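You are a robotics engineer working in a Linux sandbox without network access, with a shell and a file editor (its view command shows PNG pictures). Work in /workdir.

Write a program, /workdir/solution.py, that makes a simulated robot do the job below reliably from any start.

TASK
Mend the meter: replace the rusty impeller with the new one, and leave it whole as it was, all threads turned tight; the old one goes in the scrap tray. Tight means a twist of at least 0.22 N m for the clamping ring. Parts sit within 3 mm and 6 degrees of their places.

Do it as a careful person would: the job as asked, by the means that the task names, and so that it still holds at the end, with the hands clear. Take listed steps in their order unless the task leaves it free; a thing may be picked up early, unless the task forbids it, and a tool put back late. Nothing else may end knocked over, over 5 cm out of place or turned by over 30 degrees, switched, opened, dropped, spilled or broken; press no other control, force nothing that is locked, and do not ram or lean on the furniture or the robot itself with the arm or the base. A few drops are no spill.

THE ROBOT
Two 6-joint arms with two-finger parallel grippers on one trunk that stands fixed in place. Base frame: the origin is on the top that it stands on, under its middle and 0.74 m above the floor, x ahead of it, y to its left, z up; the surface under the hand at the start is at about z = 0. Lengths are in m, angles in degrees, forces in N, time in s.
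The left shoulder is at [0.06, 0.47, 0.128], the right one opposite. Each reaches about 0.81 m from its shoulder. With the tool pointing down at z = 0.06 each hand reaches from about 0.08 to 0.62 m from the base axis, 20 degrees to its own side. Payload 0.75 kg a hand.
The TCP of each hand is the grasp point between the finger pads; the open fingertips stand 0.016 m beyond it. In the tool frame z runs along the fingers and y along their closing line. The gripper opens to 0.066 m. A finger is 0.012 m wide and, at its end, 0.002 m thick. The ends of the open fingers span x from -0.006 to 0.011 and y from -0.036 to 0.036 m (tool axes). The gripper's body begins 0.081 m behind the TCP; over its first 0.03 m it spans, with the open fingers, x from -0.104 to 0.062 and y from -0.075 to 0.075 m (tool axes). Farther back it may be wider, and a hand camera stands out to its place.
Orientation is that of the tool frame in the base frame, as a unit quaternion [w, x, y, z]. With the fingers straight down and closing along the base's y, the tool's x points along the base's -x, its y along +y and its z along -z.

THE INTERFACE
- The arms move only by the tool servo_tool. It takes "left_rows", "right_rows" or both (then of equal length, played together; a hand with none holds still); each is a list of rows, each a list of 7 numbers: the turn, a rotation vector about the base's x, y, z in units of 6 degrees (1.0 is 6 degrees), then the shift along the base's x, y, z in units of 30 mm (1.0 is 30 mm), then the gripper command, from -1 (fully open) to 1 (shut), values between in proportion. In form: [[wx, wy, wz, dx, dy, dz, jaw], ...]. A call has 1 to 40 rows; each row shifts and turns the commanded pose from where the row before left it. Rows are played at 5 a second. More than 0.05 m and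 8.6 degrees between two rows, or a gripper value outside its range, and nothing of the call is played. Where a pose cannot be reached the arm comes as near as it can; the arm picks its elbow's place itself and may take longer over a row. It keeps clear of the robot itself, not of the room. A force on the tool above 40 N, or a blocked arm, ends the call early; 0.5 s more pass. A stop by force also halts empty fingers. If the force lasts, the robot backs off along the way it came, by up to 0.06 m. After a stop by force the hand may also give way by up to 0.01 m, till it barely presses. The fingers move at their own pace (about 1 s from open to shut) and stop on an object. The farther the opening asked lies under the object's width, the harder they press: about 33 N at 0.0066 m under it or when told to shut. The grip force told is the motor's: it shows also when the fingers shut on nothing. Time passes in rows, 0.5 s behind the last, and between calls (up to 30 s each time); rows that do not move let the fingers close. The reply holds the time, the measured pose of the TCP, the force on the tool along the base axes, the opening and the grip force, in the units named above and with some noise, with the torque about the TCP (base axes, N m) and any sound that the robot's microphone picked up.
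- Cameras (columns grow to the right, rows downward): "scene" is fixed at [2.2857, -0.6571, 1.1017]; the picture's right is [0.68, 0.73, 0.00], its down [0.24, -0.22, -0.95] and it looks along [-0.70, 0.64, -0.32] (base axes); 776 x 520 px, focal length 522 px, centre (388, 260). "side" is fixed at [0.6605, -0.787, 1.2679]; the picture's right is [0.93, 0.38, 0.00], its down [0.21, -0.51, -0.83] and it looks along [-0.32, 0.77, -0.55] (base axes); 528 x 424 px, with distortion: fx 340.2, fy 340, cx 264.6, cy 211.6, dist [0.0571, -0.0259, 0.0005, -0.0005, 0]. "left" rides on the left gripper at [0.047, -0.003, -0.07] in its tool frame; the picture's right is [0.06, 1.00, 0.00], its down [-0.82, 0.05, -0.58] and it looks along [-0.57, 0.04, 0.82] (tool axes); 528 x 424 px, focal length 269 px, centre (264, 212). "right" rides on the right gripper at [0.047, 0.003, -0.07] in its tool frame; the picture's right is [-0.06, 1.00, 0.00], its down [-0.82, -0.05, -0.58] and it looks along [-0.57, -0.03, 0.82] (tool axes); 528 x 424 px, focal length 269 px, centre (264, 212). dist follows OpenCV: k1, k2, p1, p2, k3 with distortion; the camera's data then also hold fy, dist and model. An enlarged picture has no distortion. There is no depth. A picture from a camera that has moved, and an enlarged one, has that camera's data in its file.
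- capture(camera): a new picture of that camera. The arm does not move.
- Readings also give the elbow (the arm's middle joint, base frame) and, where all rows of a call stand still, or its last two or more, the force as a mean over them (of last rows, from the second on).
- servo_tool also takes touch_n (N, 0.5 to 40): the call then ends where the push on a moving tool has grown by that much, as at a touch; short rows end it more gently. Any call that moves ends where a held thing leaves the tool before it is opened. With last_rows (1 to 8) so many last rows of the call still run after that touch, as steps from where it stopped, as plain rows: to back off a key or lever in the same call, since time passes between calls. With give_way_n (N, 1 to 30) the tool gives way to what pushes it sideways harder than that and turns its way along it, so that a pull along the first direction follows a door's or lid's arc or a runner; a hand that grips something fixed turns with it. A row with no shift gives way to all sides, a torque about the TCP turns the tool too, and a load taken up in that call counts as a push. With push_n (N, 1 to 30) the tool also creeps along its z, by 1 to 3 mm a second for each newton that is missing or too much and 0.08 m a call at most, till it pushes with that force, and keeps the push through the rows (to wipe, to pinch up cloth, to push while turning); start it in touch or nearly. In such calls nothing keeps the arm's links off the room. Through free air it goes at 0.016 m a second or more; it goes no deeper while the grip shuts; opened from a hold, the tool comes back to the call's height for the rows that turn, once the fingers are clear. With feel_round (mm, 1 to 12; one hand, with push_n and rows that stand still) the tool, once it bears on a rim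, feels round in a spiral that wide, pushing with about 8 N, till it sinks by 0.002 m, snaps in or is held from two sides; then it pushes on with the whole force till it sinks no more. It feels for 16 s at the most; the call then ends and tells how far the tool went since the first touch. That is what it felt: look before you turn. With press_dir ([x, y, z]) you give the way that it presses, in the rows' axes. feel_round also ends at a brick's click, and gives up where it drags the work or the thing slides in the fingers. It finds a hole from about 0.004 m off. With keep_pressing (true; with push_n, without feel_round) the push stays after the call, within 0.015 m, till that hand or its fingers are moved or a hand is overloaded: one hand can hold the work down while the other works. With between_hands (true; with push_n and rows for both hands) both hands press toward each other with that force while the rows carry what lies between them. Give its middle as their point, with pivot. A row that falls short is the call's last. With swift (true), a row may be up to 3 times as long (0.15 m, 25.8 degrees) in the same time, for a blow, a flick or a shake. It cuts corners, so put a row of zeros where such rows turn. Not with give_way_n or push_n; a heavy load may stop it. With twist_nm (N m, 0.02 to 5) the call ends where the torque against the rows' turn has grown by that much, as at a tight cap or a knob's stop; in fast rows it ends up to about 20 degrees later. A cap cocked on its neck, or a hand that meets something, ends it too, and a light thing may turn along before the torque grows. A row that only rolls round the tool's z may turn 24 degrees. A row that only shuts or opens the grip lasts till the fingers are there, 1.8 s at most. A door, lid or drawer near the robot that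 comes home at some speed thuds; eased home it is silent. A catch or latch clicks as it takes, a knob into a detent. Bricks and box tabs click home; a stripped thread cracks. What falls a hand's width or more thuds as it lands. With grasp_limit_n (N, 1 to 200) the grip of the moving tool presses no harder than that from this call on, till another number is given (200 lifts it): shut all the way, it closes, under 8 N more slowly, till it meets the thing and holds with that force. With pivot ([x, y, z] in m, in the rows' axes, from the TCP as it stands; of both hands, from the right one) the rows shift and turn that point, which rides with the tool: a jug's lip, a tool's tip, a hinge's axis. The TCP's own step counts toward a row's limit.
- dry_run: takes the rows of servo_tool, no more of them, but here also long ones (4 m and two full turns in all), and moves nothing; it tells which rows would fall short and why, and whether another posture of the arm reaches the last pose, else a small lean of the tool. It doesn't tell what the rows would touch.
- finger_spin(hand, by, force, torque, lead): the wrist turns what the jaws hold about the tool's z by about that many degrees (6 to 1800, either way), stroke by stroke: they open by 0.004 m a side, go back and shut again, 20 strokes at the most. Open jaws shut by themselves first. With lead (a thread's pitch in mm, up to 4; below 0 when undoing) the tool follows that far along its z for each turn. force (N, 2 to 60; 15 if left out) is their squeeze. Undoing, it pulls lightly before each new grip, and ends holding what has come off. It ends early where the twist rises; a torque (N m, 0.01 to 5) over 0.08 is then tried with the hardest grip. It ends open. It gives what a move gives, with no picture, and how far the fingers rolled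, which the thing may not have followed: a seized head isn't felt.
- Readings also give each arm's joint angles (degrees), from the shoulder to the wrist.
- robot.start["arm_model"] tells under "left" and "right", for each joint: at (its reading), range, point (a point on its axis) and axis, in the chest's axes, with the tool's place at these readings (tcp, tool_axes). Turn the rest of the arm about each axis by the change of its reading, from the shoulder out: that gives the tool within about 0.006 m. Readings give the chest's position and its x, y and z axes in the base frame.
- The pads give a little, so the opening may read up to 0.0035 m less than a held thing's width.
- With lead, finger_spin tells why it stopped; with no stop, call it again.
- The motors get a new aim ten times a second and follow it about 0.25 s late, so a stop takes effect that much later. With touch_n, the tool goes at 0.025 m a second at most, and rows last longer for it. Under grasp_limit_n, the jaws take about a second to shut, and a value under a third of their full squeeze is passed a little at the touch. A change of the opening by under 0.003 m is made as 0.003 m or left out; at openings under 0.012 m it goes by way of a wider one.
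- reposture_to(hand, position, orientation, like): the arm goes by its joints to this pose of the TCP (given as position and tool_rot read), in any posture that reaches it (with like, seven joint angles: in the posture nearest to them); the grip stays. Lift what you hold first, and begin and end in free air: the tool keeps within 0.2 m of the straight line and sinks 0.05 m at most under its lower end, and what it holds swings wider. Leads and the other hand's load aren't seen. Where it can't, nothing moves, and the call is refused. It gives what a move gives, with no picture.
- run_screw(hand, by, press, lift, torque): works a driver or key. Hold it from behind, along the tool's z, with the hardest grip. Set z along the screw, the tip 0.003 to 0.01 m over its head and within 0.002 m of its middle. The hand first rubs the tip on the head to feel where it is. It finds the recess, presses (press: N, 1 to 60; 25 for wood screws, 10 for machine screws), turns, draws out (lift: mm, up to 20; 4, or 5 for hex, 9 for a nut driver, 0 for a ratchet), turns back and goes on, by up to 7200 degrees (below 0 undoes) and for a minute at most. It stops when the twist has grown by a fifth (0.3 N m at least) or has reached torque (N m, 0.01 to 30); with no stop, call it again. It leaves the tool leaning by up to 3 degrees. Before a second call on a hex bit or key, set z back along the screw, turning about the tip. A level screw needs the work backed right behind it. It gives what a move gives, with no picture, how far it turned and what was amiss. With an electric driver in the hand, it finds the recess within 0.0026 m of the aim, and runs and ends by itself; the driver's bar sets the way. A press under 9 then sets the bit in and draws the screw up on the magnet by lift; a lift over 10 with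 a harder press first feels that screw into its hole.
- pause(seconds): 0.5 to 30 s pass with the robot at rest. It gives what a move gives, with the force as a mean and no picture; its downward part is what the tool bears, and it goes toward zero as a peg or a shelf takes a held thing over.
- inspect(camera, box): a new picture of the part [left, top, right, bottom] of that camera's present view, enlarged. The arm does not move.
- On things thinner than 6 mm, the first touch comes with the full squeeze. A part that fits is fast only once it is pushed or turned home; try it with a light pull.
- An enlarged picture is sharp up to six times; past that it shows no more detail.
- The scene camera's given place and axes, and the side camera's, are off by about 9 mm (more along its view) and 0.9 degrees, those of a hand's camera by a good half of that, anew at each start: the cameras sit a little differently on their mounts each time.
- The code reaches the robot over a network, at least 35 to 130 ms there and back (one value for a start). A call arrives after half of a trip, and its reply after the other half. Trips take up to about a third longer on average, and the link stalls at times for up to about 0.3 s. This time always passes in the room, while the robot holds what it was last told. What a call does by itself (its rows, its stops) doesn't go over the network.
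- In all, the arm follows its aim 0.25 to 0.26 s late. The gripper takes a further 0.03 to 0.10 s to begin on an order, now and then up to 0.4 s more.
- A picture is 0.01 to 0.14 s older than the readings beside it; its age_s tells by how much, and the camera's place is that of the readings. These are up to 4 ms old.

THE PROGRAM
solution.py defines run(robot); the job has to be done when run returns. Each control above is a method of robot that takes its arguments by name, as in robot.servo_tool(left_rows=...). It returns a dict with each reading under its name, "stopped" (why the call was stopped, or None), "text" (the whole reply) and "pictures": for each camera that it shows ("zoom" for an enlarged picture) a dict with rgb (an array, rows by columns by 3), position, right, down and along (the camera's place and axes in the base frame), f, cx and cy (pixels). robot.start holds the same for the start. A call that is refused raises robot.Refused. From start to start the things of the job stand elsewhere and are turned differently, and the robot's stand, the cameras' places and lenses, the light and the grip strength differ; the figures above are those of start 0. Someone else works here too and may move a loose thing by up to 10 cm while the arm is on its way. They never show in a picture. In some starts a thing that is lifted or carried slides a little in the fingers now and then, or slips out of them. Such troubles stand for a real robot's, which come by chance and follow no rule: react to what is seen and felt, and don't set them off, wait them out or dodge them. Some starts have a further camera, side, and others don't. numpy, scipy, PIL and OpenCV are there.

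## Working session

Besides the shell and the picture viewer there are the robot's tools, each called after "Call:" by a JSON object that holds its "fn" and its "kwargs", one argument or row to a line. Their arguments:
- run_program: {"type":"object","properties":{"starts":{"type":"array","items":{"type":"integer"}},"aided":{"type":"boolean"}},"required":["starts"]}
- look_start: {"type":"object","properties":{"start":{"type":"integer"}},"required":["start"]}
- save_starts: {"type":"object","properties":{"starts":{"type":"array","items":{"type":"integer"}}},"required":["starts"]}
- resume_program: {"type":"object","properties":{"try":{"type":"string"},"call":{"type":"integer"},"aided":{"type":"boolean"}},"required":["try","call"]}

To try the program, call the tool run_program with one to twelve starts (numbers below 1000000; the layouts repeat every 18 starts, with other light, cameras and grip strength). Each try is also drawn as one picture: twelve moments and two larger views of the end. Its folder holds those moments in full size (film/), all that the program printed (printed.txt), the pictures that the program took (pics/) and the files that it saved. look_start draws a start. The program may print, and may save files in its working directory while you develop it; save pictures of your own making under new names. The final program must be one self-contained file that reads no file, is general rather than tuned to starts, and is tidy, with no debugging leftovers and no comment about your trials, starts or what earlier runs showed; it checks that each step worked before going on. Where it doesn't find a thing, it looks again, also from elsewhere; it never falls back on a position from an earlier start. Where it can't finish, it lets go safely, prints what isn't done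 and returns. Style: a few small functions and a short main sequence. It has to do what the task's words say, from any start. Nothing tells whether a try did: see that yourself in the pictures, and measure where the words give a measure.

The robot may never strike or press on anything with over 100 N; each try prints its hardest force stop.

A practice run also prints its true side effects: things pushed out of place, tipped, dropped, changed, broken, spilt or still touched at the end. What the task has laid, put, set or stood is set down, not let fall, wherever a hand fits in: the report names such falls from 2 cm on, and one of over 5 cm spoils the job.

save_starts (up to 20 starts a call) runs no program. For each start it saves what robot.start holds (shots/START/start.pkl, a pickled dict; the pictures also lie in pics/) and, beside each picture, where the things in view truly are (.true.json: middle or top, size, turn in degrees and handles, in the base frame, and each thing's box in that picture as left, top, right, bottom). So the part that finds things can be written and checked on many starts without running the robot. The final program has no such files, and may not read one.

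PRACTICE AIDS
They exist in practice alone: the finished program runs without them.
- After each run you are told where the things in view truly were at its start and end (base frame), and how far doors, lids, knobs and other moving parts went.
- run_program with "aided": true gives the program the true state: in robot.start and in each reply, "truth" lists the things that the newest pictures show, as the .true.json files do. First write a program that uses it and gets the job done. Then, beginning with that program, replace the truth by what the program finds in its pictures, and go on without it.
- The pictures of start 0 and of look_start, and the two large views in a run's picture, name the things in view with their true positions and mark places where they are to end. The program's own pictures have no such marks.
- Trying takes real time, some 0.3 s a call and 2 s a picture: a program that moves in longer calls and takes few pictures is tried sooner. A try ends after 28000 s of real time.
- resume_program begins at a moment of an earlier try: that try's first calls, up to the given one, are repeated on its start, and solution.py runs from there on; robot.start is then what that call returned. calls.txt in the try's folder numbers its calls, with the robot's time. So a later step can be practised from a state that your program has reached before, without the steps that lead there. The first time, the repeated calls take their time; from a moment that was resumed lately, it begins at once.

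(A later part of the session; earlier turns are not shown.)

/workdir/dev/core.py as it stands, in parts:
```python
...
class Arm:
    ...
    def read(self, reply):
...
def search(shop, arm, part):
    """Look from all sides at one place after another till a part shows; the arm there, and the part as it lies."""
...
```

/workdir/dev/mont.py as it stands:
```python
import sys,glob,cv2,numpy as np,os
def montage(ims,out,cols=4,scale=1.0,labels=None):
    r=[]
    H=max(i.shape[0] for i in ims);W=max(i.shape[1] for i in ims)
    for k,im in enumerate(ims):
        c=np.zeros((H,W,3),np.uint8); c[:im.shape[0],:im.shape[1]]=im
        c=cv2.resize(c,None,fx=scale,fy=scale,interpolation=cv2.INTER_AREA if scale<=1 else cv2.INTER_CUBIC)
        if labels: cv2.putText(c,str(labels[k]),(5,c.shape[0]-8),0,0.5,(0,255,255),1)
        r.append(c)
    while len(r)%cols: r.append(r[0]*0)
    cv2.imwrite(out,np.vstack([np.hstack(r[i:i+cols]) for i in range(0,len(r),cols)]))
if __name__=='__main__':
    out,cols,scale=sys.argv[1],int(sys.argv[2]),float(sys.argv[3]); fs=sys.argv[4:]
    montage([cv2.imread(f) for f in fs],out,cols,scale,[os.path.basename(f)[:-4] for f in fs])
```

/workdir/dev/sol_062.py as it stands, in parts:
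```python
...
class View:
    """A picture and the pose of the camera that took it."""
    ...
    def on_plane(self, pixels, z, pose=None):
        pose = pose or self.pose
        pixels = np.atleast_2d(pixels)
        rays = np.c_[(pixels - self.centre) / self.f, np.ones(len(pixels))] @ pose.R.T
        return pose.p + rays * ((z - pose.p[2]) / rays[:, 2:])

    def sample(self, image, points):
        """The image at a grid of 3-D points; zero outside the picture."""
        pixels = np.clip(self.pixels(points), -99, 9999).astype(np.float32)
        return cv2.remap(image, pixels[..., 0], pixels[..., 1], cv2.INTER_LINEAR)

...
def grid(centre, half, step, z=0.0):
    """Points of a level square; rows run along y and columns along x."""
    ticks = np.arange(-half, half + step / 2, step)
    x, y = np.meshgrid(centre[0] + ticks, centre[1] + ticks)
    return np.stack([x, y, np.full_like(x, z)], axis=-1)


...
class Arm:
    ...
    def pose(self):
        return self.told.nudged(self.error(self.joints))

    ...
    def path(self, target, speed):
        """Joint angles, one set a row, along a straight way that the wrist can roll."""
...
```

Call:
{"fn": "run_program", "kwargs": {
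  "starts": [522,523,524,525,526,527,528,529,530,531,532,533],
  "aided": false
}}

```text
start 522: the program ran to its end; ended at 874 s after 530 calls; force stops 0; side effects: none; picture: runs/063_start522/film.png
truly, at the start (base frame, m): new impeller middle [0.141, -0.167, 0.025], turned 99.0 degrees; meter register middle [0.245, 0.0, 0.087], turned 90.0 degrees; meter hood middle [0.245, 0.0, 0.077], turned 90.0 degrees; scrap top [0.02, 0.14, 0.004], turned 90.0 degrees; scrap tray middle [0.02, 0.14, 0.015], turned 90.0 degrees
truly, at the end (base frame, m): meter register middle [0.245, 0.0, 0.087], turned 96.0 degrees; meter hood middle [0.245, 0.0, 0.077], turned 91.0 degrees; rusty impeller middle [0.012, 0.142, 0.029], turned 90.0 degrees; scrap top [0.02, 0.14, 0.004], turned 90.0 degrees
Trying again: the plate is not where it was
Trying again: stopped in row 3 (right hand): the held thing left the tool
The meter is mended.

start 523: the program ran to its end; ended at 767 s after 497 calls; force stops 0; side effects: none; picture: runs/063_start523/film.png
truly, at the start (base frame, m): new impeller middle [0.129, -0.061, 0.025], turned -60.0 degrees; meter register middle [0.245, 0.0, 0.087], turned 90.0 degrees; meter hood middle [0.245, 0.0, 0.077], turned 90.0 degrees; scrap tray middle [0.02, 0.14, 0.015], turned 90.0 degrees
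truly, at the end (base frame, m): new impeller middle [0.246, -0.001, 0.053], turned -60.0 degrees; meter hood middle [0.245, 0.0, 0.077], turned 91.0 degrees; rusty impeller middle [0.013, 0.141, 0.029], turned 78.0 degrees; scrap top [0.02, 0.14, 0.004], turned 90.0 degrees
Trying again: the plate is not where it was
The meter is mended.

start 524: the program ran to its end; ended at 778 s after 502 calls; force stops 0; side effects: none; picture: runs/063_start524/film.png
truly, at the start (base frame, m): new impeller middle [0.15, -0.16, 0.025], turned 50.0 degrees; meter register middle [0.244, 0.032, 0.087], turned 135.0 degrees; meter hood middle [0.244, 0.032, 0.077], turned 135.0 degrees; scrap top [0.151, -0.028, 0.004], turned 135.0 degrees; scrap tray middle [0.151, -0.028, 0.015], turned 135.0 degrees
truly, at the end (base frame, m): new impeller middle [0.245, 0.033, 0.053], turned 39.0 degrees; meter register middle [0.244, 0.031, 0.087], turned 135.0 degrees; meter hood middle [0.244, 0.032, 0.077], turned 135.0 degrees; rusty impeller middle [0.149, -0.026, 0.029], turned 126.0 degrees; scrap top [0.151, -0.028, 0.004], turned 135.0 degrees
Trying again: stopped in row 3 (left hand): the held thing left the tool
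The meter is mended.

start 525: the program ran to its end; ended at 692 s after 445 calls; force stops 0; side effects: none; picture: runs/063_start525/film.png
truly, at the start (base frame, m): new impeller middle [0.149, -0.082, 0.025], turned 137.0 degrees; meter register middle [0.245, 0.0, 0.087], turned 90.0 degrees; meter hood middle [0.245, 0.0, 0.077], turned 90.0 degrees; scrap top [0.02, 0.14, 0.004], turned 90.0 degrees; scrap tray middle [0.02, 0.14, 0.015], turned 90.0 degrees
truly, at the end (base frame, m): meter register middle [0.245, 0.0, 0.087], turned 90.0 degrees; meter hood middle [0.245, 0.0, 0.077], turned 90.0 degrees; rusty impeller middle [0.012, 0.142, 0.029], turned 90.0 degrees; scrap top [0.02, 0.14, 0.004], turned 90.0 degrees
The meter is mended.

start 526: the program ran to its end; ended at 707 s after 459 calls; force stops 0; side effects: none; picture: runs/063_start526/film.png
truly, at the start (base frame, m): new impeller middle [0.123, -0.055, 0.025], turned 176.0 degrees; meter register middle [0.245, 0.0, 0.087], turned 90.0 degrees; meter hood middle [0.245, 0.0, 0.077], turned 90.0 degrees; scrap tray middle [0.02, 0.14, 0.015], turned 90.0 degrees
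truly, at the end (base frame, m): new impeller middle [0.244, 0.0, 0.053], turned 177.0 degrees; meter register middle [0.245, -0.001, 0.087], turned 90.0 degrees; meter hood middle [0.245, 0.0, 0.077], turned 89.0 degrees; rusty impeller middle [0.015, 0.142, 0.029], turned 90.0 degrees
The meter is mended.

start 527: the program ran to its end; ended at 773 s after 492 calls; force stops 0; side effects: none; picture: runs/063_start527/film.png
truly, at the start (base frame, m): new impeller middle [0.067, -0.067, 0.025], turned 90.0 degrees; meter register middle [0.173, -0.103, 0.087], turned 45.0 degrees; meter hood middle [0.173, -0.103, 0.077], turned 45.0 degrees
truly, at the end (base frame, m): new impeller middle [0.174, -0.102, 0.053], turned 89.0 degrees; meter register middle [0.173, -0.102, 0.087], turned 45.0 degrees; meter hood middle [0.173, -0.103, 0.077], turned 45.0 degrees; rusty impeller middle [0.112, 0.156, 0.029], turned 45.0 degrees; scrap top [0.113, 0.156, 0.004], turned 45.0 degrees
The meter is mended.

start 528: the program ran to its end; ended at 676 s after 446 calls; force stops 0; side effects: none; picture: runs/063_start528/film.png
truly, at the start (base frame, m): new impeller middle [0.124, -0.029, 0.025], turned 13.0 degrees; meter register middle [0.245, 0.05, 0.087], turned 90.0 degrees; meter hood middle [0.245, 0.05, 0.077], turned 90.0 degrees; scrap top [0.02, 0.19, 0.004], turned 90.0 degrees; scrap tray middle [0.02, 0.19, 0.015], turned 90.0 degrees
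truly, at the end (base frame, m): new impeller middle [0.246, 0.05, 0.053], turned 15.0 degrees; meter register middle [0.246, 0.049, 0.087], turned 90.0 degrees; meter hood middle [0.245, 0.05, 0.077], turned 89.0 degrees; rusty impeller middle [0.012, 0.194, 0.029], turned 90.0 degrees; scrap top [0.02, 0.19, 0.004], turned 90.0 degrees
The meter is mended.

start 529: the program ran to its end; ended at 708 s after 454 calls; force stops 0; side effects: none; picture: runs/063_start529/film.png
truly, at the start (base frame, m): new impeller middle [0.141, -0.071, 0.025], turned 142.0 degrees; meter register middle [0.245, 0.0, 0.087], turned 90.0 degrees; meter hood middle [0.245, 0.0, 0.077], turned 90.0 degrees; scrap top [0.02, 0.14, 0.004], turned 90.0 degrees; scrap tray middle [0.02, 0.14, 0.015], turned 90.0 degrees
truly, at the end (base frame, m): new impeller middle [0.246, 0.0, 0.053], turned 142.0 degrees; meter register middle [0.246, 0.0, 0.087], turned 90.0 degrees; meter hood middle [0.245, 0.0, 0.077], turned 90.0 degrees; rusty impeller middle [0.014, 0.139, 0.029], turned 90.0 degrees; scrap top [0.02, 0.14, 0.004], turned 90.0 degrees
The meter is mended.

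start 530: the program ran to its end; ended at 764 s after 483 calls; force stops 0; side effects: none; picture: runs/063_start530/film.png
truly, at the start (base frame, m): new impeller middle [0.146, -0.039, 0.025], turned -76.0 degrees; meter register middle [0.18, -0.244, 0.087], turned -45.0 degrees; meter hood middle [0.18, -0.244, 0.077], turned -45.0 degrees; scrap top [0.438, -0.184, 0.004], turned -45.0 degrees; scrap tray middle [0.438, -0.184, 0.015], turned -45.0 degrees
truly, at the end (base frame, m): new impeller middle [0.181, -0.244, 0.053], turned -76.0 degrees; meter register middle [0.18, -0.244, 0.087], turned -45.0 degrees; meter hood middle [0.18, -0.244, 0.077], turned -45.0 degrees; rusty impeller middle [0.445, -0.184, 0.029], turned -45.0 degrees; scrap top [0.438, -0.184, 0.004], turned -45.0 degrees; scrap tray middle [0.438, -0.184, 0.015], turned -45.0 degrees
Trying again: the new impeller is not where it was
The meter is mended.

start 531: the program ran to its end; ended at 698 s after 448 calls; force stops 0; side effects: none; picture: runs/063_start531/film.png
truly, at the start (base frame, m): new impeller middle [0.025, -0.224, 0.025], turned -89.0 degrees; meter register middle [0.245, 0.0, 0.087], turned 90.0 degrees; meter hood middle [0.245, 0.0, 0.077], turned 90.0 degrees; scrap top [0.02, 0.14, 0.004], turned 90.0 degrees; scrap tray middle [0.02, 0.14, 0.015], turned 90.0 degrees
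truly, at the end (base frame, m): new impeller middle [0.245, -0.002, 0.053], turned -90.0 degrees; meter register middle [0.245, 0.0, 0.087], turned 90.0 degrees; meter hood middle [0.245, 0.0, 0.077], turned 89.0 degrees; rusty impeller middle [0.013, 0.138, 0.029], turned 90.0 degrees; scrap top [0.02, 0.14, 0.004], turned 90.0 degrees
The meter is mended.

start 532: the program ran to its end; ended at 763 s after 480 calls; force stops 0; side effects: none; picture: runs/063_start532/film.png
truly, at the start (base frame, m): new impeller middle [0.366, 0.035, 0.025], turned -153.0 degrees; meter register middle [0.245, 0.05, 0.087], turned 90.0 degrees; meter hood middle [0.245, 0.05, 0.077], turned 90.0 degrees; scrap top [0.02, 0.19, 0.004], turned 90.0 degrees; scrap tray middle [0.02, 0.19, 0.015], turned 90.0 degrees
truly, at the end (base frame, m): meter register middle [0.245, 0.049, 0.087], turned 90.0 degrees; meter hood middle [0.245, 0.05, 0.077], turned 90.0 degrees; rusty impeller middle [0.012, 0.19, 0.029], turned 90.0 degrees; scrap top [0.02, 0.19, 0.004], turned 90.0 degrees
Trying again: the hood is not where it was
The meter is mended.

start 533: the program ran to its end; ended at 778 s after 490 calls; force stops 0; side effects: none; picture: runs/063_start533/film.png
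truly, at the start (base frame, m): meter register middle [0.173, -0.103, 0.087], turned 45.0 degrees; meter hood middle [0.173, -0.103, 0.077], turned 45.0 degrees; scrap top [0.113, 0.156, 0.004], turned 45.0 degrees
truly, at the end (base frame, m): meter register middle [0.174, -0.102, 0.087], turned 45.0 degrees; meter hood middle [0.173, -0.103, 0.077], turned 49.0 degrees; rusty impeller middle [0.115, 0.152, 0.029], turned 45.0 degrees; scrap top [0.113, 0.156, 0.004], turned 45.0 degrees
The meter is mended.
```

```bash
cd /workdir && ls runs/063_start522/pics/*.png | wc -l; python3 dev/mont.py /tmp/all522.png 13 0.27 $(ls runs/063_start522/pics/*.png | grep -v scene | grep -v side | sort | tail -78); python3 dev/mont.py /tmp/last522.png 4 0.9 $(ls runs/063_start522/pics/*.png | grep -v scene | grep -v side | sort | tail -12)
```

```text
98
```

View /tmp/all522.png

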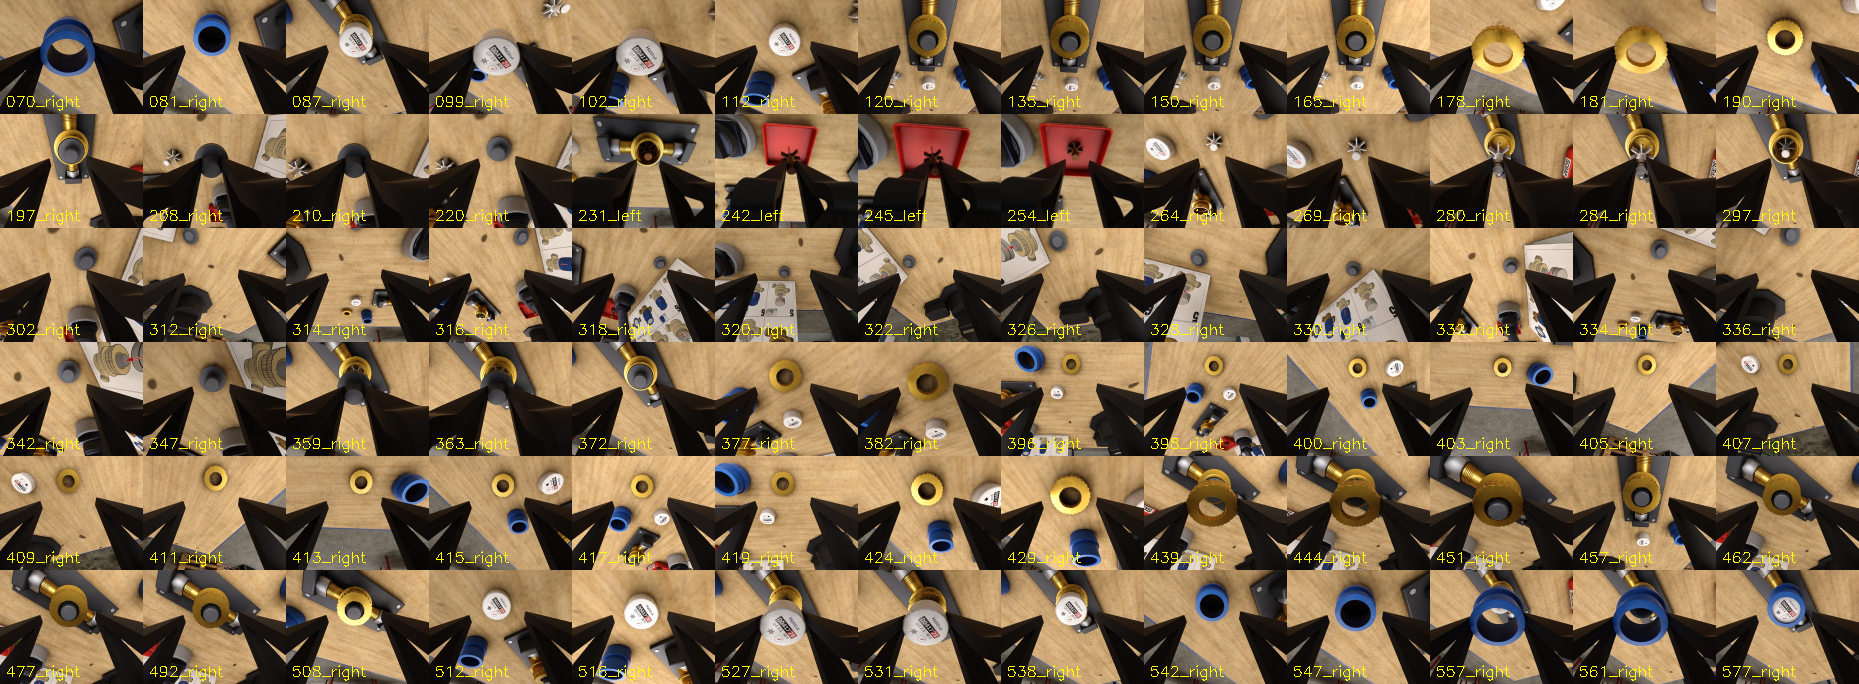

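View /tmp/last522.png

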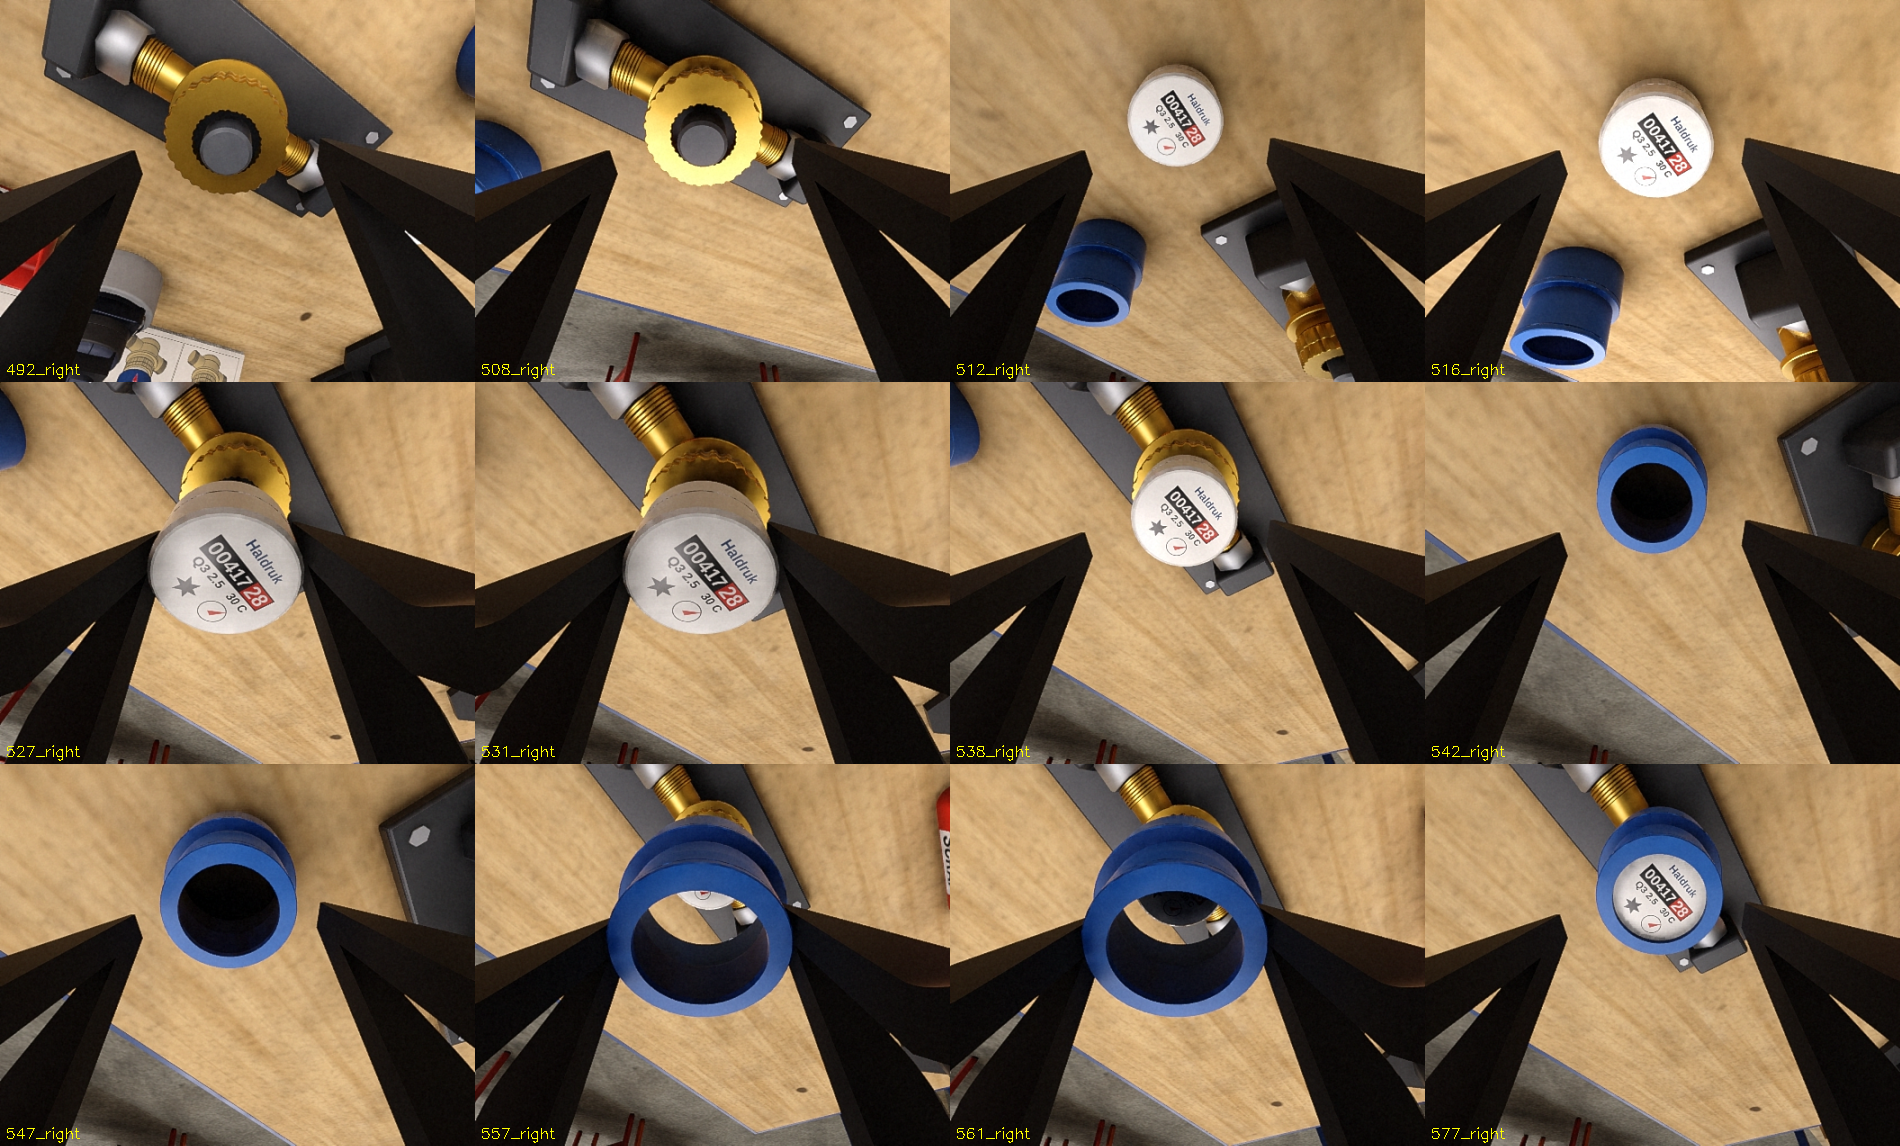

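```bash
cd /workdir && cat dev/harness.py | head -120; cat dev/build.py; ls src
```

```text
"""dev wrapper: logs calls, fits and truth; checkpoints"""
import sys; sys.path.insert(0,'/workdir/dev')
import core, pickle, time, os, traceback, shutil, copy
from core import *
np.set_printoptions(precision=4, suppress=True, linewidth=220)
U=np.repeat([1000,57.3],3)
NAMES={'meter hood':'hood','meter register':'register','clamping ring':'ring','sealing plate':'plate','new impeller':'new impeller','rusty impeller':'rusty impeller','scrap tray':'tray'}
HEIGHT={'hood':.054,'register':.026,'ring':.016,'plate':.028,'new impeller':.05,'rusty impeller':.05}
G=type('G',(),dict(n=0,t=0,depth=0,truth={},seen={},shop=None,f=None,views=[],fits=[],glides=[],scores=[],fallen=[]))
def say(*a): print(f'{G.n:4d} {G.t:6.1f}',' '*G.depth,*a,file=G.f,flush=True)
def r1(x,k=1): return np.round(np.asarray(x)*k,1)
class Robot:
    def __init__(s,robot): s.robot=robot; s.start=robot.start; s.Refused=robot.Refused
    def __getattr__(s,n):
        def call(**kw):
            r=getattr(s.robot,n)(**kw); G.n+=1; G.t=r.get('time_s',G.t); G.reply=r
            if r.get('stopped') or r.get('heard'): say('!!',r.get('stopped'),'| heard',r.get('heard'))
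            if n=='servo_tool' and 'out of reach' in r['text']: say('!! SHORT',[l for l in r['text'].split('\n') if 'out of reach' in l])
            if n=='capture':
                G.truth={NAMES[t['name']]:t for t in r.get('truth') or [] if t['name'] in NAMES}
                for k,t in G.truth.items():
                    o=G.seen.get(k)
                    if k in('tray','new impeller') and o and norm(np.subtract(o['centre'],t['centre']))>.004 and t['foot_top_z'][0]<.003 and o['foot_top_z'][0]<.003: say('** MOVED',k,o['centre'],t['centre'],o['yaw'],t['yaw'])
                    if t['tilt']>12 and (not o or abs(o['tilt']-t['tilt'])>5): say('** TILTED',k,t['centre'],t['tilt'])
                    G.seen[k]=t
            return r
        return call
def brief(x):
    if isinstance(x,Part): return x.name
    if isinstance(x,Arm): return x.name
    if isinstance(x,Pose): return f'({r1(x.p,1000)} y{x.yaw/DEG:.0f} t{x.tilt/DEG:.1f})'
    if isinstance(x,float): return f'{x:.4g}'
    return ''
def trace(owner,name,after=None):
    f=getattr(owner,name)
    def g(*a,**k):
        if not after: say(name,*[b for b in map(brief,a) if b])
        G.depth+=1
        try: r=f(*a,**k)
        except Trouble as e:
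            if not getattr(e,'told',0): e.told=1; say('XX',type(e).__name__,e)
            raise
        finally: G.depth-=1
        if after: after(r,*a,**k)
        return r
    g.__name__=name; setattr(owner,name,g)
def state(a): return f'p{r1(a.pose.p,1000)} wr{a.wrist(a.pose)/DEG:.0f}'+(f' lean{180-a.pose.tilt/DEG:.0f}' if a.pose.tilt<3 else '')+f' F{a.force} T{a.twist} w{a.opening*1000:.1f}'
def a_glide(r,a,t,*x,**k):
    say('  glide',a.name[0],'miss',r1(t.step_to(a.pose)*U),state(a))
    G.glides.append(dict(n=G.n,arm=a.name,q=a.joints,want=G.path[-1],q0=G.path[0],lag=a.lag,lag0=G.lag0,rows=len(G.path)-1,F=a.force,lead=a.chain.inverse(a.command,a.joints)-a.joints))
def a_path(r,a,*x): G.path=r; G.lag0=a.lag
def a_state(n): return lambda r,a,*x,**k: say(' ',n,a.name[0],*[brief(float(v)) for v in x],*k,state(a))
def a_fit(r,view,part,guess,*x,**k):
    t=G.truth.get(part.name); e=''
    if t and r: e=f"err {r1(r.place([0,0,HEIGHT[part.name]/2-part.grip])-t['centre'],1000)} tilt {r.tilt/DEG:.1f}/{t['tilt']} yaw {r.yaw/DEG:.0f}/{t['yaw']}"
    elif t: e=f"TRUE {t['centre']} tilt {t['tilt']}"
    say('FIT' if r else 'NOFIT',part.name,'pic',view.n,np.round(G.scores,2),'step',r1(guess.step_to(r)*U) if r else brief(guess),e)
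    G.scores=[]
    G.fits.append(dict(n=view.n,part=part.name,guess=tuple(guess),args=x,result=r and tuple(r),truth=t))
def a_fallen(r,views,part,place):
    t=G.seen.get(part.name); e=t and f"TRUE {t['centre']} tilt {t['tilt']}"
    if t and r: e+=f" err {r1(r.place([0,0,HEIGHT[part.name]/2-part.grip])-t['centre'],1000)} tilt {r.tilt/DEG:.0f} foot {part.foot(r)*1000:.0f}"
    say('FALLEN' if r else 'NOFALLEN',part.name,[v.n for v in views],r1(place,1000),np.round(G.scores[-3:],2),e); G.scores=[]
    G.fallen.append(dict(ns=[v.n for v in views],part=part.name,place=place,result=r and tuple(r),truth=t))
def a_picture(v,a): v.n=G.n; v.before=v.pose; G.views.append(dict(n=G.n,arm=a.name,f=v.f,centre=v.centre,view=v,truth=G.truth,opening=a.opening,part=a.part and a.part.name))
def a_look(v,a): say('  look',v.n,r1(v.before.step_to(v.pose)*U),'' if a.views and a.views[-1].n==v.n else 'UNLOCATED')
def a_survey(r,shop):
    T=G.seen; say('survey',brief(shop.bench.pose),T.get('hood',{}).get('centre'),'tray',brief(shop.tray),T.get('tray',{}).get('centre'),'new',brief(shop.parts[-1].pose),T.get('new impeller',{}).get('centre'))
def checkpoint(shop,k):
    arms=shop.arms; robots=[a.robot for a in arms]
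    for a in arms:
        a.robot=None
        for v in a.views: v.rgb=v.light=v.tint=v.wood=v.clear=None
    pickle.dump((G.n,k,shop),open(f'ck{k}.pkl','wb'))
    for a,r in zip(arms,robots): a.robot=r
    say('CKPT',k,G.n)
def install():
    Shop.sweep.__defaults__=(lambda arm:arm.picture(),)
    for n in 'lay_aside scrap refit pick put recover take_hold lower let_go unscrew screw_on snap_on withdraw calibrate measure_meter confirm'.split()+EXTRA:
        if hasattr(core,n): trace(core,n)
    for n in 'sweep make_way choose_sighting'.split():
        if hasattr(Shop,n): trace(Shop,n)
    trace(Arm,'glide',a_glide); trace(Arm,'path',a_path); trace(core,'best_fit',lambda r,*a:G.scores.append(r[0])); trace(Arm,'picture',a_picture); trace(Arm,'look',a_look); trace(core,'fit_part',a_fit); trace(core,'survey',a_survey); trace(core,'fit_fallen',a_fallen)
    trace(core,'find_meter',lambda r,vs:(say('find_meter',brief(r)),pickle.dump([tuple(v.pose) for v in vs],open('first_poses.pkl','wb'))))
    for n in('push','roll','set_opening'): trace(Arm,n,a_state(n))
    core.print=lambda *a:(print(*a),say('PRINT',*a))
EXTRA='settle find_again search stand_up lift_fallen set_down pinch'.split()
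def dump():
    arms={a.name:a for a in G.shop.arms} if G.shop else {}
    for d in G.views:
        v=d.pop('view'); d['pose']=tuple(v.pose); a=arms[d['arm']]; d['mount']=tuple(a.mount); d['wood']=a.wood
    pickle.dump(dict(fallen=G.fallen,views=G.views,fits=G.fits,glides=G.glides,meter=G.shop and G.shop.bench.pose and tuple(G.shop.bench.pose)),open('views.pkl','wb'))
def runner(resume=None,stop=99,then=None):
    def run(robot):
        G.f=open('log.txt','w'); shutil.copy('/workdir/dev/core.py','core_used.txt'); install(); robot=Robot(robot); k0=0
        realShop,realplan,realsurvey=core.Shop,core.plan,core.survey
        if resume:
            G.n,k0,shop=pickle.load(open('/workdir/runs/'+resume+'.pkl','rb'))
            for a in shop.arms: a.robot=robot; a.lag=getattr(a,'lag',np.zeros(6))
            for p,q in zip(shop.parts,make_parts()): p.__dict__.update({k:v for k,v in q.__dict__.items() if k not in('pose','dial','turns')}); p.turns=getattr(p,'turns',q.turns*(k0<3))
            core.survey=lambda shop:None
        else: shop=Shop(robot)
        G.shop=shop; core.Shop=lambda robot:shop
        def plan(shop):
            core.Shop=realShop
            def wrap_(k,action):
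                def g(shop,part): checkpoint(shop,k); action(shop,part)
                g.__name__=action.__name__; return g
            steps=[(wrap_(k,a),p) for k,(a,p) in enumerate(realplan(shop))][k0:stop]
            return steps+([(then,shop.parts[0])] if then else [])
        core.plan=plan; t0=time.process_time()
        try: core.run(robot)
        except Exception: say(traceback.format_exc()); raise
        finally: say('END cpu %.0f rss %d'%(time.process_time()-t0,__import__('resource').getrusage(0).ru_maxrss>>10)); dump()
    return run
import glob,sys
src='\n\n\n'.join(open(f).read().strip('\n') for f in sorted(glob.glob('/workdir/src/*.py')))
open('/workdir/dev/core.py','w').write(src.rstrip()+'\n')
if 'sol' in sys.argv: open('/workdir/solution.py','w').write(src.rstrip()+'\n')
10_geometry.py
20_view.py
25_fingers.py
30_bench.py
35_parts.py
40_arm.py
50_survey.py
60_handling.py
65_fallen.py
70_main.py
```

```bash
cd /workdir && cat > /tmp/dial.py <<'E'
import sys,json,cv2,numpy as np,glob,os
sys.path.insert(0,'/workdir')
import importlib.util
spec=importlib.util.spec_from_file_location('S','/workdir/dev/sol_062.py'); S=importlib.util.module_from_spec(spec); spec.loader.exec_module(S)
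def load(f):
    j=json.load(open(f[:-4]+'.json')); j['rgb']=cv2.imread(f)[...,::-1].copy(); return S.View(j)
d='runs/063_start522/pics/'
ims=[]
for n in ('087_right','538_right','577_right'):
    v=load(d+n+'.png')
    # red patch
    r=v.rgb.astype(float); m=((r[...,0]>1.8*r[...,1])&(r[...,0]>1.8*r[...,2])&(r[...,0]>90)); m[:, :200]=0; m[:,340:]=0; m[230:]=0
    ys,xs=np.nonzero(m); c=v.on_plane(np.array([xs.mean(),ys.mean()]),0.1)[0]
    g=S.grid(c-[0,0.008,0],0.035,0.00012,0.1)
    im=v.sample(v.rgb,g)[::-1]
    ims.append(im[...,::-1].copy())
    print(n,c)
cv2.imwrite('/tmp/dial522.png',np.hstack(ims))
E
python3 /tmp/dial.py
```

```text
087_right [0.2441927  0.00227016 0.1       ]
538_right [ 0.24216522 -0.00542106  0.1       ]
577_right [0.24436897 0.00130359 0.1       ]
```

View /tmp/dial522.png

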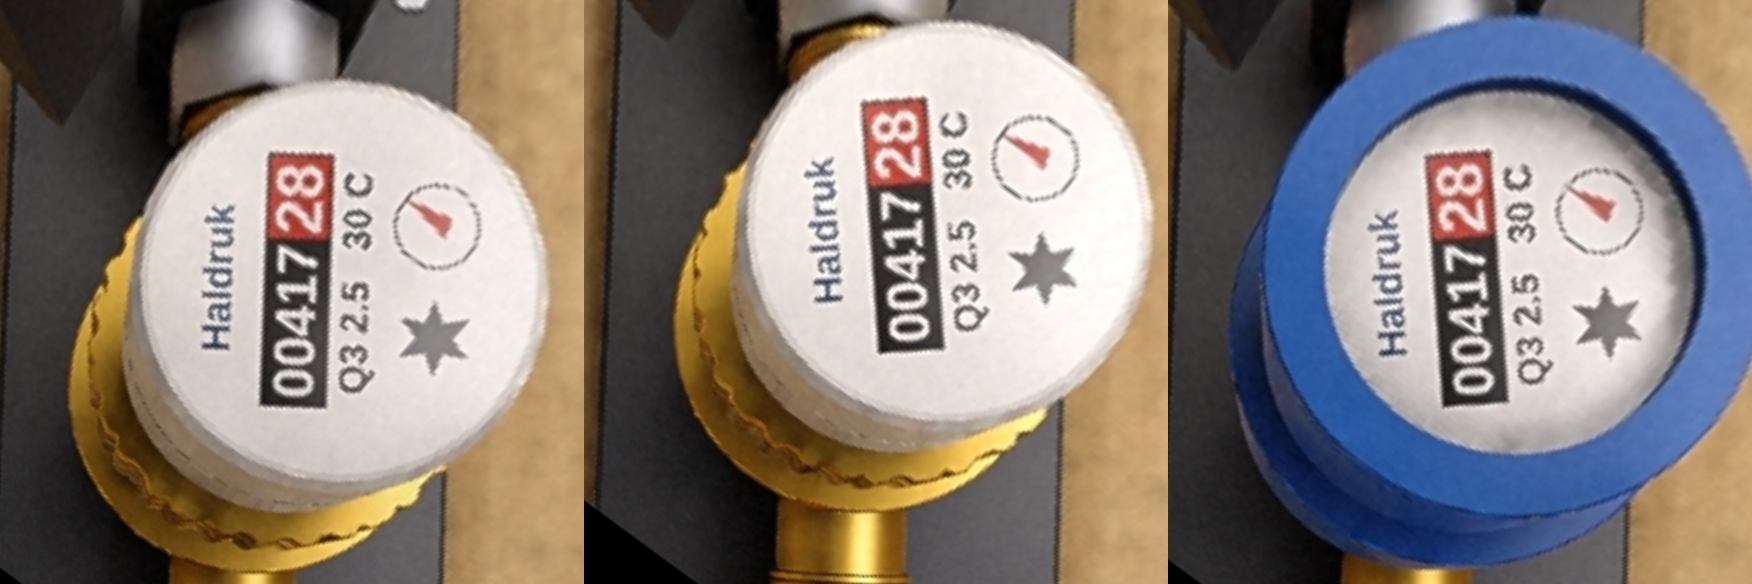

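```bash
cd /workdir && cat > /tmp/dial2.py <<'E'
import sys,json,cv2,numpy as np,glob,os
import importlib.util
spec=importlib.util.spec_from_file_location('S','/workdir/dev/sol_062.py'); S=importlib.util.module_from_spec(spec); spec.loader.exec_module(S)
def load(f):
    j=json.load(open(f[:-4]+'.json')); j['rgb']=cv2.imread(f)[...,::-1].copy(); return S.View(j)
d='runs/063_start522/pics/'
ims=[]
for n,z in (('087_right',.1),('527_right',None),('531_right',None),('538_right',.1)):
    v=load(d+n+'.png')
    if z is None: z=v.pose.p[2]-0.065
    r=v.rgb.astype(float); m=((r[...,0]>1.8*r[...,1])&(r[...,0]>1.8*r[...,2])&(r[...,0]>70)&(r[...,2]>.6*r[...,1])); m[:, :200]=0; m[:,340:]=0; m[280:]=0; m[:140]=0
    ys,xs=np.nonzero(m); c=v.on_plane(np.array([np.median(xs),np.median(ys)]),z)[0]
    g=S.grid(c-[0,0.008,0],0.03,0.00013,z)
    im=v.sample(v.rgb,g)[::-1]
    ims.append(im[...,::-1].copy())
    print(n,c,v.pose.p,v.pose.R.round(3).tolist())
cv2.imwrite('/tmp/dial522.png',np.hstack(ims))
E
python3 /tmp/dial2.py; sed -n 515,540p runs/063_start522/calls.txt
```

```text
087_right [0.2452534  0.00495198 0.1       ] [ 0.2189 -0.0382  0.2004] [[-0.806, 0.473, 0.355], [0.591, 0.674, 0.444], [-0.03, 0.568, -0.823]]
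527_right [0.24780458 0.00724547 0.1358    ] [ 0.2183 -0.0389  0.2008] [[-0.802, 0.477, 0.361], [0.597, 0.673, 0.438], [-0.034, 0.566, -0.824]]
531_right [0.2464504  0.00748386 0.1155    ] [ 0.2183 -0.0395  0.1805] [[-0.812, 0.469, 0.346], [0.583, 0.678, 0.448], [-0.025, 0.566, -0.824]]
538_right [0.24532091 0.00382447 0.1       ] [ 0.2202 -0.0393  0.2073] [[-0.806, 0.476, 0.352], [0.591, 0.674, 0.444], [-0.026, 0.565, -0.824]]
515 850.2 s servo_tool
516 851.3 s servo_tool
517 852.4 s servo_tool
518 853.4 s servo_tool
519 855.0 s servo_tool
520 857.3 s servo_tool
521 859.5 s servo_tool
522 861.8 s servo_tool
523 863.1 s servo_tool
524 864.3 s servo_tool
525 865.4 s servo_tool
526 865.5 s capture
527 867.9 s servo_tool
528 870.0 s servo_tool
529 873.5 s servo_tool
530 874.3 s servo_tool
```

View /tmp/dial522.png

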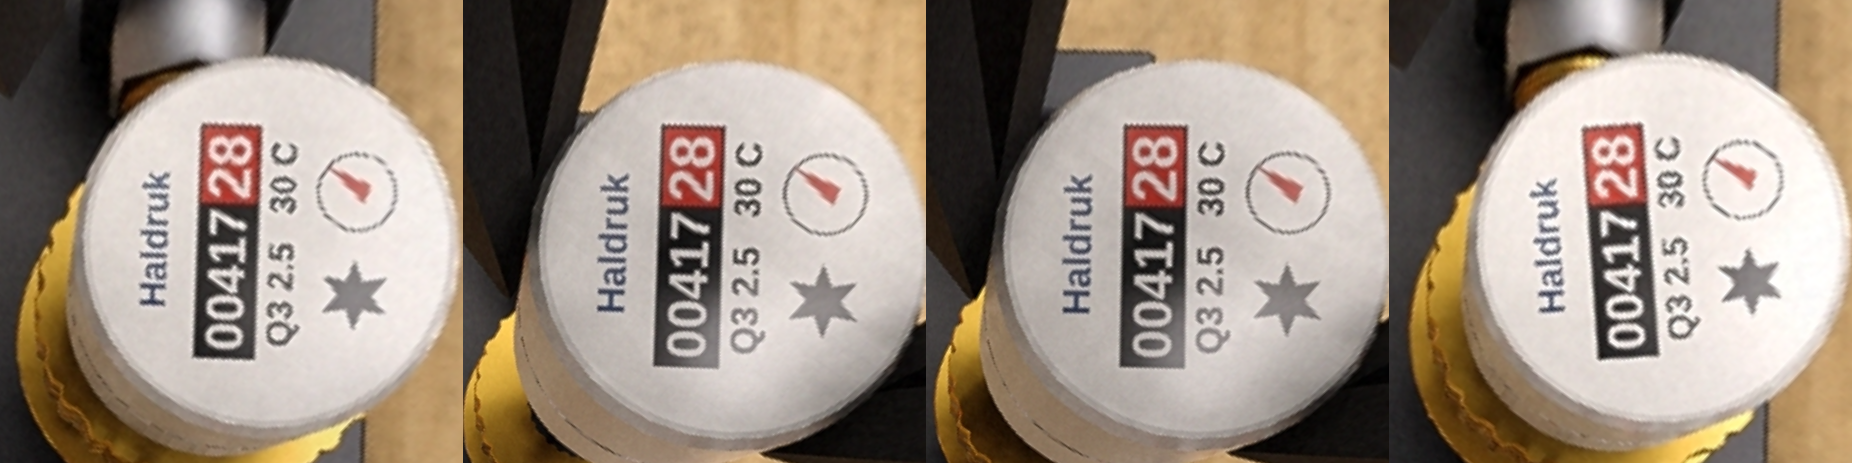

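```bash
cd /workdir && cat > /tmp/yawstat.py <<'E'
import glob,re,pickle,numpy as np,sys
rows=[]
for d in sorted(glob.glob('runs/0[3-9]*_start*')):
    try: L=open(d+'/log.txt').read().split('\n')
    except: continue
    if not any('The meter is mended' in l for l in L): continue
    def yaws(name): return [tuple(map(float,m.groups())) for l in L if f'FIT {name}' in l for m in [re.search(r'yaw (-?\d+)/(-?[\d.]+)',l)] if m]
    s=[l for l in L if ' survey ' in l]
    if not s: continue
    m=re.search(r' y(-?\d+) ',s[0]); my=float(m.group(1))
    r,h=yaws('register'),yaws('hood')
    if not r or not h: continue
    w=lambda a:(a+22.5)%45-22.5
    rows.append((d[5:],w(r[-1][1]),w(r[-1][0]),w(h[-1][1]),w(h[-1][0])))
print(len(rows))
a=np.array([r[1:] for r in rows])
print('register true',np.histogram(abs(a[:,0]),[0,.5,1.5,2.5,3.5,4.5,5.5,6.5,30])[0])
print('register est-true',np.histogram(abs(a[:,1]-a[:,0]),[0,.5,1.5,2.5,3.5,4.5,5.5,6.5,30])[0])
print('hood true',np.histogram(abs(a[:,2]),[0,.5,1.5,2.5,3.5,4.5,5.5,6.5,30])[0])
for r in rows:
    if abs(r[1])>2.5 or abs(r[3])>3.5: print(r)
E
python3 /tmp/yawstat.py
```

```text
143
register true [17 51 45 17  4  5  0  4]
register est-true [55 68 13  2  0  3  1  1]
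hood true [61 58 10  9  1  2  0  2]
('033_start101', 5.0, 5.0, 0.0, 1.0)
('033_start103', 3.0, 3.0, 0.0, 0.0)
('035_start114', -3.0, -3.0, -1.0, 0.0)
('035_start117', -5.0, -4.0, -1.0, 0.0)
('038_start124', -3.0, -3.0, -1.0, -1.0)
('039_start135', -3.0, -3.0, 0.0, 0.0)
('039_start138', 4.0, 3.0, 0.0, 0.0)
('039_start139', 3.0, 1.0, 0.0, 0.0)
('039_start141', 1.0, 0.0, 4.0, 0.0)
('041_start137', 3.0, 2.0, 0.0, 0.0)
('041_start148', -3.0, -4.0, -1.0, -1.0)
('043_start160', -3.0, -4.0, -1.0, -1.0)
('050_start421', -1.0, 1.0, -15.0, 0.0)
('050_start422', 5.0, 4.0, -5.0, 1.0)
('050_start424', 5.0, 0.0, 5.0, -1.0)
('052_start427', 4.0, 3.0, 1.0, 0.0)
('052_start428', -8.0, -2.0, 3.0, 0.0)
('055_start171', -3.0, -2.0, -1.0, 0.0)
('055_start172', -3.0, -4.0, -1.0, -1.0)
('055_start175', 3.0, 1.0, 0.0, 0.0)
('055_start176', -14.0, -9.0, 0.0, 0.0)
('055_start178', -3.0, -4.0, -1.0, -1.0)
('056_start173', 8.0, 5.0, 0.0, 0.0)
('056_start179', 2.0, 3.0, -9.0, 0.0)
('056_start185', 4.0, 4.0, 1.0, 1.0)
('057_start191', 3.0, 3.0, 0.0, 1.0)
('057_start192', -8.0, -3.0, 0.0, 0.0)
('057_start195', 5.0, 6.0, 2.0, 0.0)
('058_start194', 3.0, 3.0, 0.0, 0.0)
('058_start204', -3.0, -3.0, -1.0, 0.0)
('058_start207', -3.0, -2.0, 0.0, 0.0)
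('058_start208', -3.0, -4.0, 0.0, -1.0)
('059_start214', 4.0, 4.0, -2.0, -1.0)
```

```bash
cd /workdir && cat > /tmp/yawstat2.py <<'E'
import glob,re,pickle,numpy as np,sys
sys.path.insert(0,'dev')
w=lambda a:(a+22.5)%45-22.5
rows=[]
for d in sorted(glob.glob('runs/05[0-9]*_start*')):
    try: L=open(d+'/log.txt').read(); V=pickle.load(open(d+'/views.pkl','rb'))
    except Exception as e: continue
    if 'The meter is mended' not in L: continue
    F=V['fits']; r=[f for f in F if f['part']=='register']; h=[f for f in F if f['part']=='hood']
    if len(r)<4 or not r[-1]['truth']: continue
    T={v['n']:v['truth'] for v in V['views']}
    g=lambda n,k: w(T[n][k]['yaw']) if k in T[n] else np.nan
    rows.append((d[5:],[g(f['n'],'register') for f in r[-5:]]+[g(h[-1]['n'],'register')],[g(f['n'],'hood') for f in h[-5:]]))
a=np.array([r[1] for r in rows]); print(len(a))
b=[0,.5,1.5,2.5,3.5,4.5,5.5,6.5,30]
print('held',np.histogram(abs(a[:,3]),b)[0]); print('release-held',np.histogram(abs(a[:,4]-a[:,3]),b)[0]); print('hood-release',np.histogram(abs(a[:,5]-a[:,4]),b)[0])
for r in rows:
    if abs(r[1][4])>3.5 or abs(r[1][5])>3.5 or abs(r[2][-1])>3.5: print(r[0],np.array(r[1]),np.array(r[2]))
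E
python3 /tmp/yawstat2.py; grep -n -A32 "refit register" runs/055_start176/log.txt | cut -c1-200 | tail -60
```

```text
73
held [11 20 20 14  2  1  1  4]
release-held [41 28  2  0  1  0  1  0]
hood-release [62 11  0  0  0  0  0  0]
050_start421 [-1. -1. -3. -2. -1. -1.] [-14. -14. -15. -15. -15.]
050_start422 [3. 3. 4. 6. 5. 6.] [-6. -6. -6. -6. -5.]
050_start424 [-3. -3.  3.  4.  5.  5.] [0. 0. 6. 5. 5.]
052_start427 [3. 3. 0. 3. 4. 4.] [1. 1. 1. 1. 1.]
052_start428 [13. 13. -8. -8. -8. -8.] [0. 0. 4. 3. 3.]
055_start176 [  3.   3.   0.  -8. -14. -14.] [0. 0. 0. 0. 0.]
056_start173 [ 2.  2. -3.  7.  8.  7.] [0. 0. 0. 0. 0.]
056_start179 [3. 3. 0. 2. 2. 2.] [-8. -8. -9. -9. -9.]
056_start185 [3. 3. 0. 3. 4. 4.] [0. 0. 0. 1. 1.]
057_start192 [19. 19. -6. -8. -8. -7.] [0. 0. 0. 0. 0.]
057_start195 [1. 1. 2. 5. 5. 4.] [1. 1. 2. 2. 2.]
059_start214 [0. 0. 0. 0. 4. 4.] [ 0.  0.  0. -2. -2.]
673: 517  884.2  refit register
674- 517  884.2   pick right register ([ 107.4 -244.6   95. ] y135 t0.0)
675- 517  884.2    make_way right
676- 517  884.2    take_hold right register ([0. 0. 0.] y15 t180.0)
677- 517  884.2       set_opening r 0.066 p[ 107.2 -242.8  120.8] wr-43 F[-2.6 -1.9 -3.9] T-0.13 w66.0
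678- 518  887.4       glide r miss [-0.4 -2.4 -0.5  0.1  0.2  0.2] p[ 106.8 -245.2  149.5] wr-43 F[-1.8 -0.5 -4.7] T-0.11 w66.0
679- 519  891.0       glide r miss [-1.4 -0.2  0.5 -0.7  0.   0.8] p[ 283.4 -334.9  150.5] wr-95 F[-5.4 -2.5 -1.8] T0.12 w66.0
680- 520  892.2       glide r miss [ 1.5  0.6  0.3 -0.3 -0.1 -0.1] p[ 286.4 -334.    81.3] wr-96 F[0.3 0.4 3.9] T0.18 w66.0
681- 521  892.2       look 521 [ 0.3  0.8  0.5 -0.1 -0.  -0. ] 
682- 521  892.2     FIT register pic 521 [0.69 0.69] step [-0.2  0.1  0.   0.   0.  -2. ] err [-2.3  0.5  0. ] tilt 0.0/0 yaw -82/93.0
683- 522  893.9       glide r miss [ 1.9  1.4  0.9 -0.   0.2 -0.3] p[ 286.6 -333.1   67.9] wr-98 F[0.7 0.  4.6] T0.16 w66.0
684- 523  895.1       glide r miss [-0.3 -0.3 -1.3 -0.   0.2 -0.5] p[ 284.3 -334.8   58.2] wr-99 F[1.7 1.2 4.3] T0.15 w66.0
685- 524  896.1       glide r miss [-0.4 -0.2 -0.7  0.1  0.1 -0.3] p[ 284.2 -334.7   53.9] wr-98 F[-0.8  1.1  2.4] T-0.13 w66.0
686- 525  897.1       glide r miss [ 0.1  0.1  0.9  0.1  0.1 -0.1] p[ 284.7 -334.4   51.9] wr-98 F[0.5 1.4 3.6] T-0.12 w66.0
687- 526  897.1       look 526 [ 0.1  0.  -0.2  0.   0.  -0.1] 
688- 526  897.1     FIT register pic 526 [0.66 0.66] step [0.1 0.1 0.  0.  0.  0.5] err [-2.2  0.5  0. ] tilt 0.0/0 yaw -81/93.0
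689- 527  898.8       glide r miss [ 2.  -0.2  0.9  0.1 -0.2 -0.3] p[ 286.8 -334.7   37.5] wr-98 F[1.3 1.3 2.9] T-0.14 w66.0
690- 528  899.8       glide r miss [-0.1 -0.4 -1.3  0.   0.   0.3] p[ 284.7 -334.9   28. ] wr-97 F[1.9 0.  4.3] T-0.04 w66.0
691- 529  900.8       glide r miss [ 0.6  0.1 -0.2 -0.1  0.1  0.2] p[ 285.4 -334.4   20.8] wr-97 F[2.3 1.1 4.5] T-0.07 w66.0
692- 530  902.1       set_opening r 0 p[ 283.8 -335.    19.1] wr-97 F[4.2 0.9 3. ] T0.08 w46.9
693- 531  903.3      glide r miss [-0.7  1.   0.6  0.   0.   0. ] p[ 283.1 -334.    39.7] wr-97 F[ 0.9 -2.3 -4.9] T0.1 w46.9
694- 532  904.7      glide r miss [-0.4 -1.7 -1.1  0.1  0.1  0.2] p[ 283.5 -336.7  131.9] wr-97 F[-1.5  0.8 -5.1] T-0.05 w46.7
695- 532  904.7   put right register ([ 107.4 -244.6   95. ] y135 t0.0)
696- 532  904.7    lower right ([ 107.4 -244.6   95. ] y135 t0.0)
697- 533  911.5       glide r miss [ 0.2 -1.7  1.5  0.   1.6 -0.4] p[ 107.5 -246.2  134.5] wr72 F[-1.  -6.9 -3.9] T-0.09 w46.7
698- 534  912.3       glide r miss [-1.1  2.   1.6  0.1  0.4  0.7] p[ 106.2 -242.5  132.7] wr73 F[0.9 1.7 3.7] T0.12 w46.7
699- 535  912.3       look 535 [-0.   0.6  0.5 -0.  -0.  -0. ] 
700- 535  912.3     FIT register pic 535 [0.58 0.58 0.58 0.58] step [ 0.6 -0.4 -0.  -0.   0.  -8.5] err [-2.6 -1.2 -0.1] tilt 0.2/0 yaw 143/-45.0
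701- 536  914.4       glide r miss [ 0.1  0.4 -1.8  0.3 -0.1  0.3] p[ 106.9 -243.7  119.3] wr66 F[0.  1.7 1.8] T0.07 w46.7
702- 537  915.4       glide r miss [ 0.   0.5  1.6  0.1 -0.   0.3] p[ 106.8 -243.6  115.8] wr66 F[ 0.  -0.1  3.5] T0.12 w46.7
703- 538  916.4       glide r miss [ 0.6  0.5 -0.4  0.3 -0.1 -0.2] p[ 107.4 -243.6  108.7] wr65 F[-1.3  1.6  4.3] T0.11 w46.7
704- 539  916.4       look 539 [ 0.1 -0.1 -0.4  0.1  0.   0. ] 
705- 539  916.4     FIT register pic 539 [0.58 0.58 0.58 0.58] step [ 0.  -0.   0.1  0.   0.  -9. ] err [-2.1 -0.8 -0.2] tilt 0.3/0 yaw 135/-53.0
```

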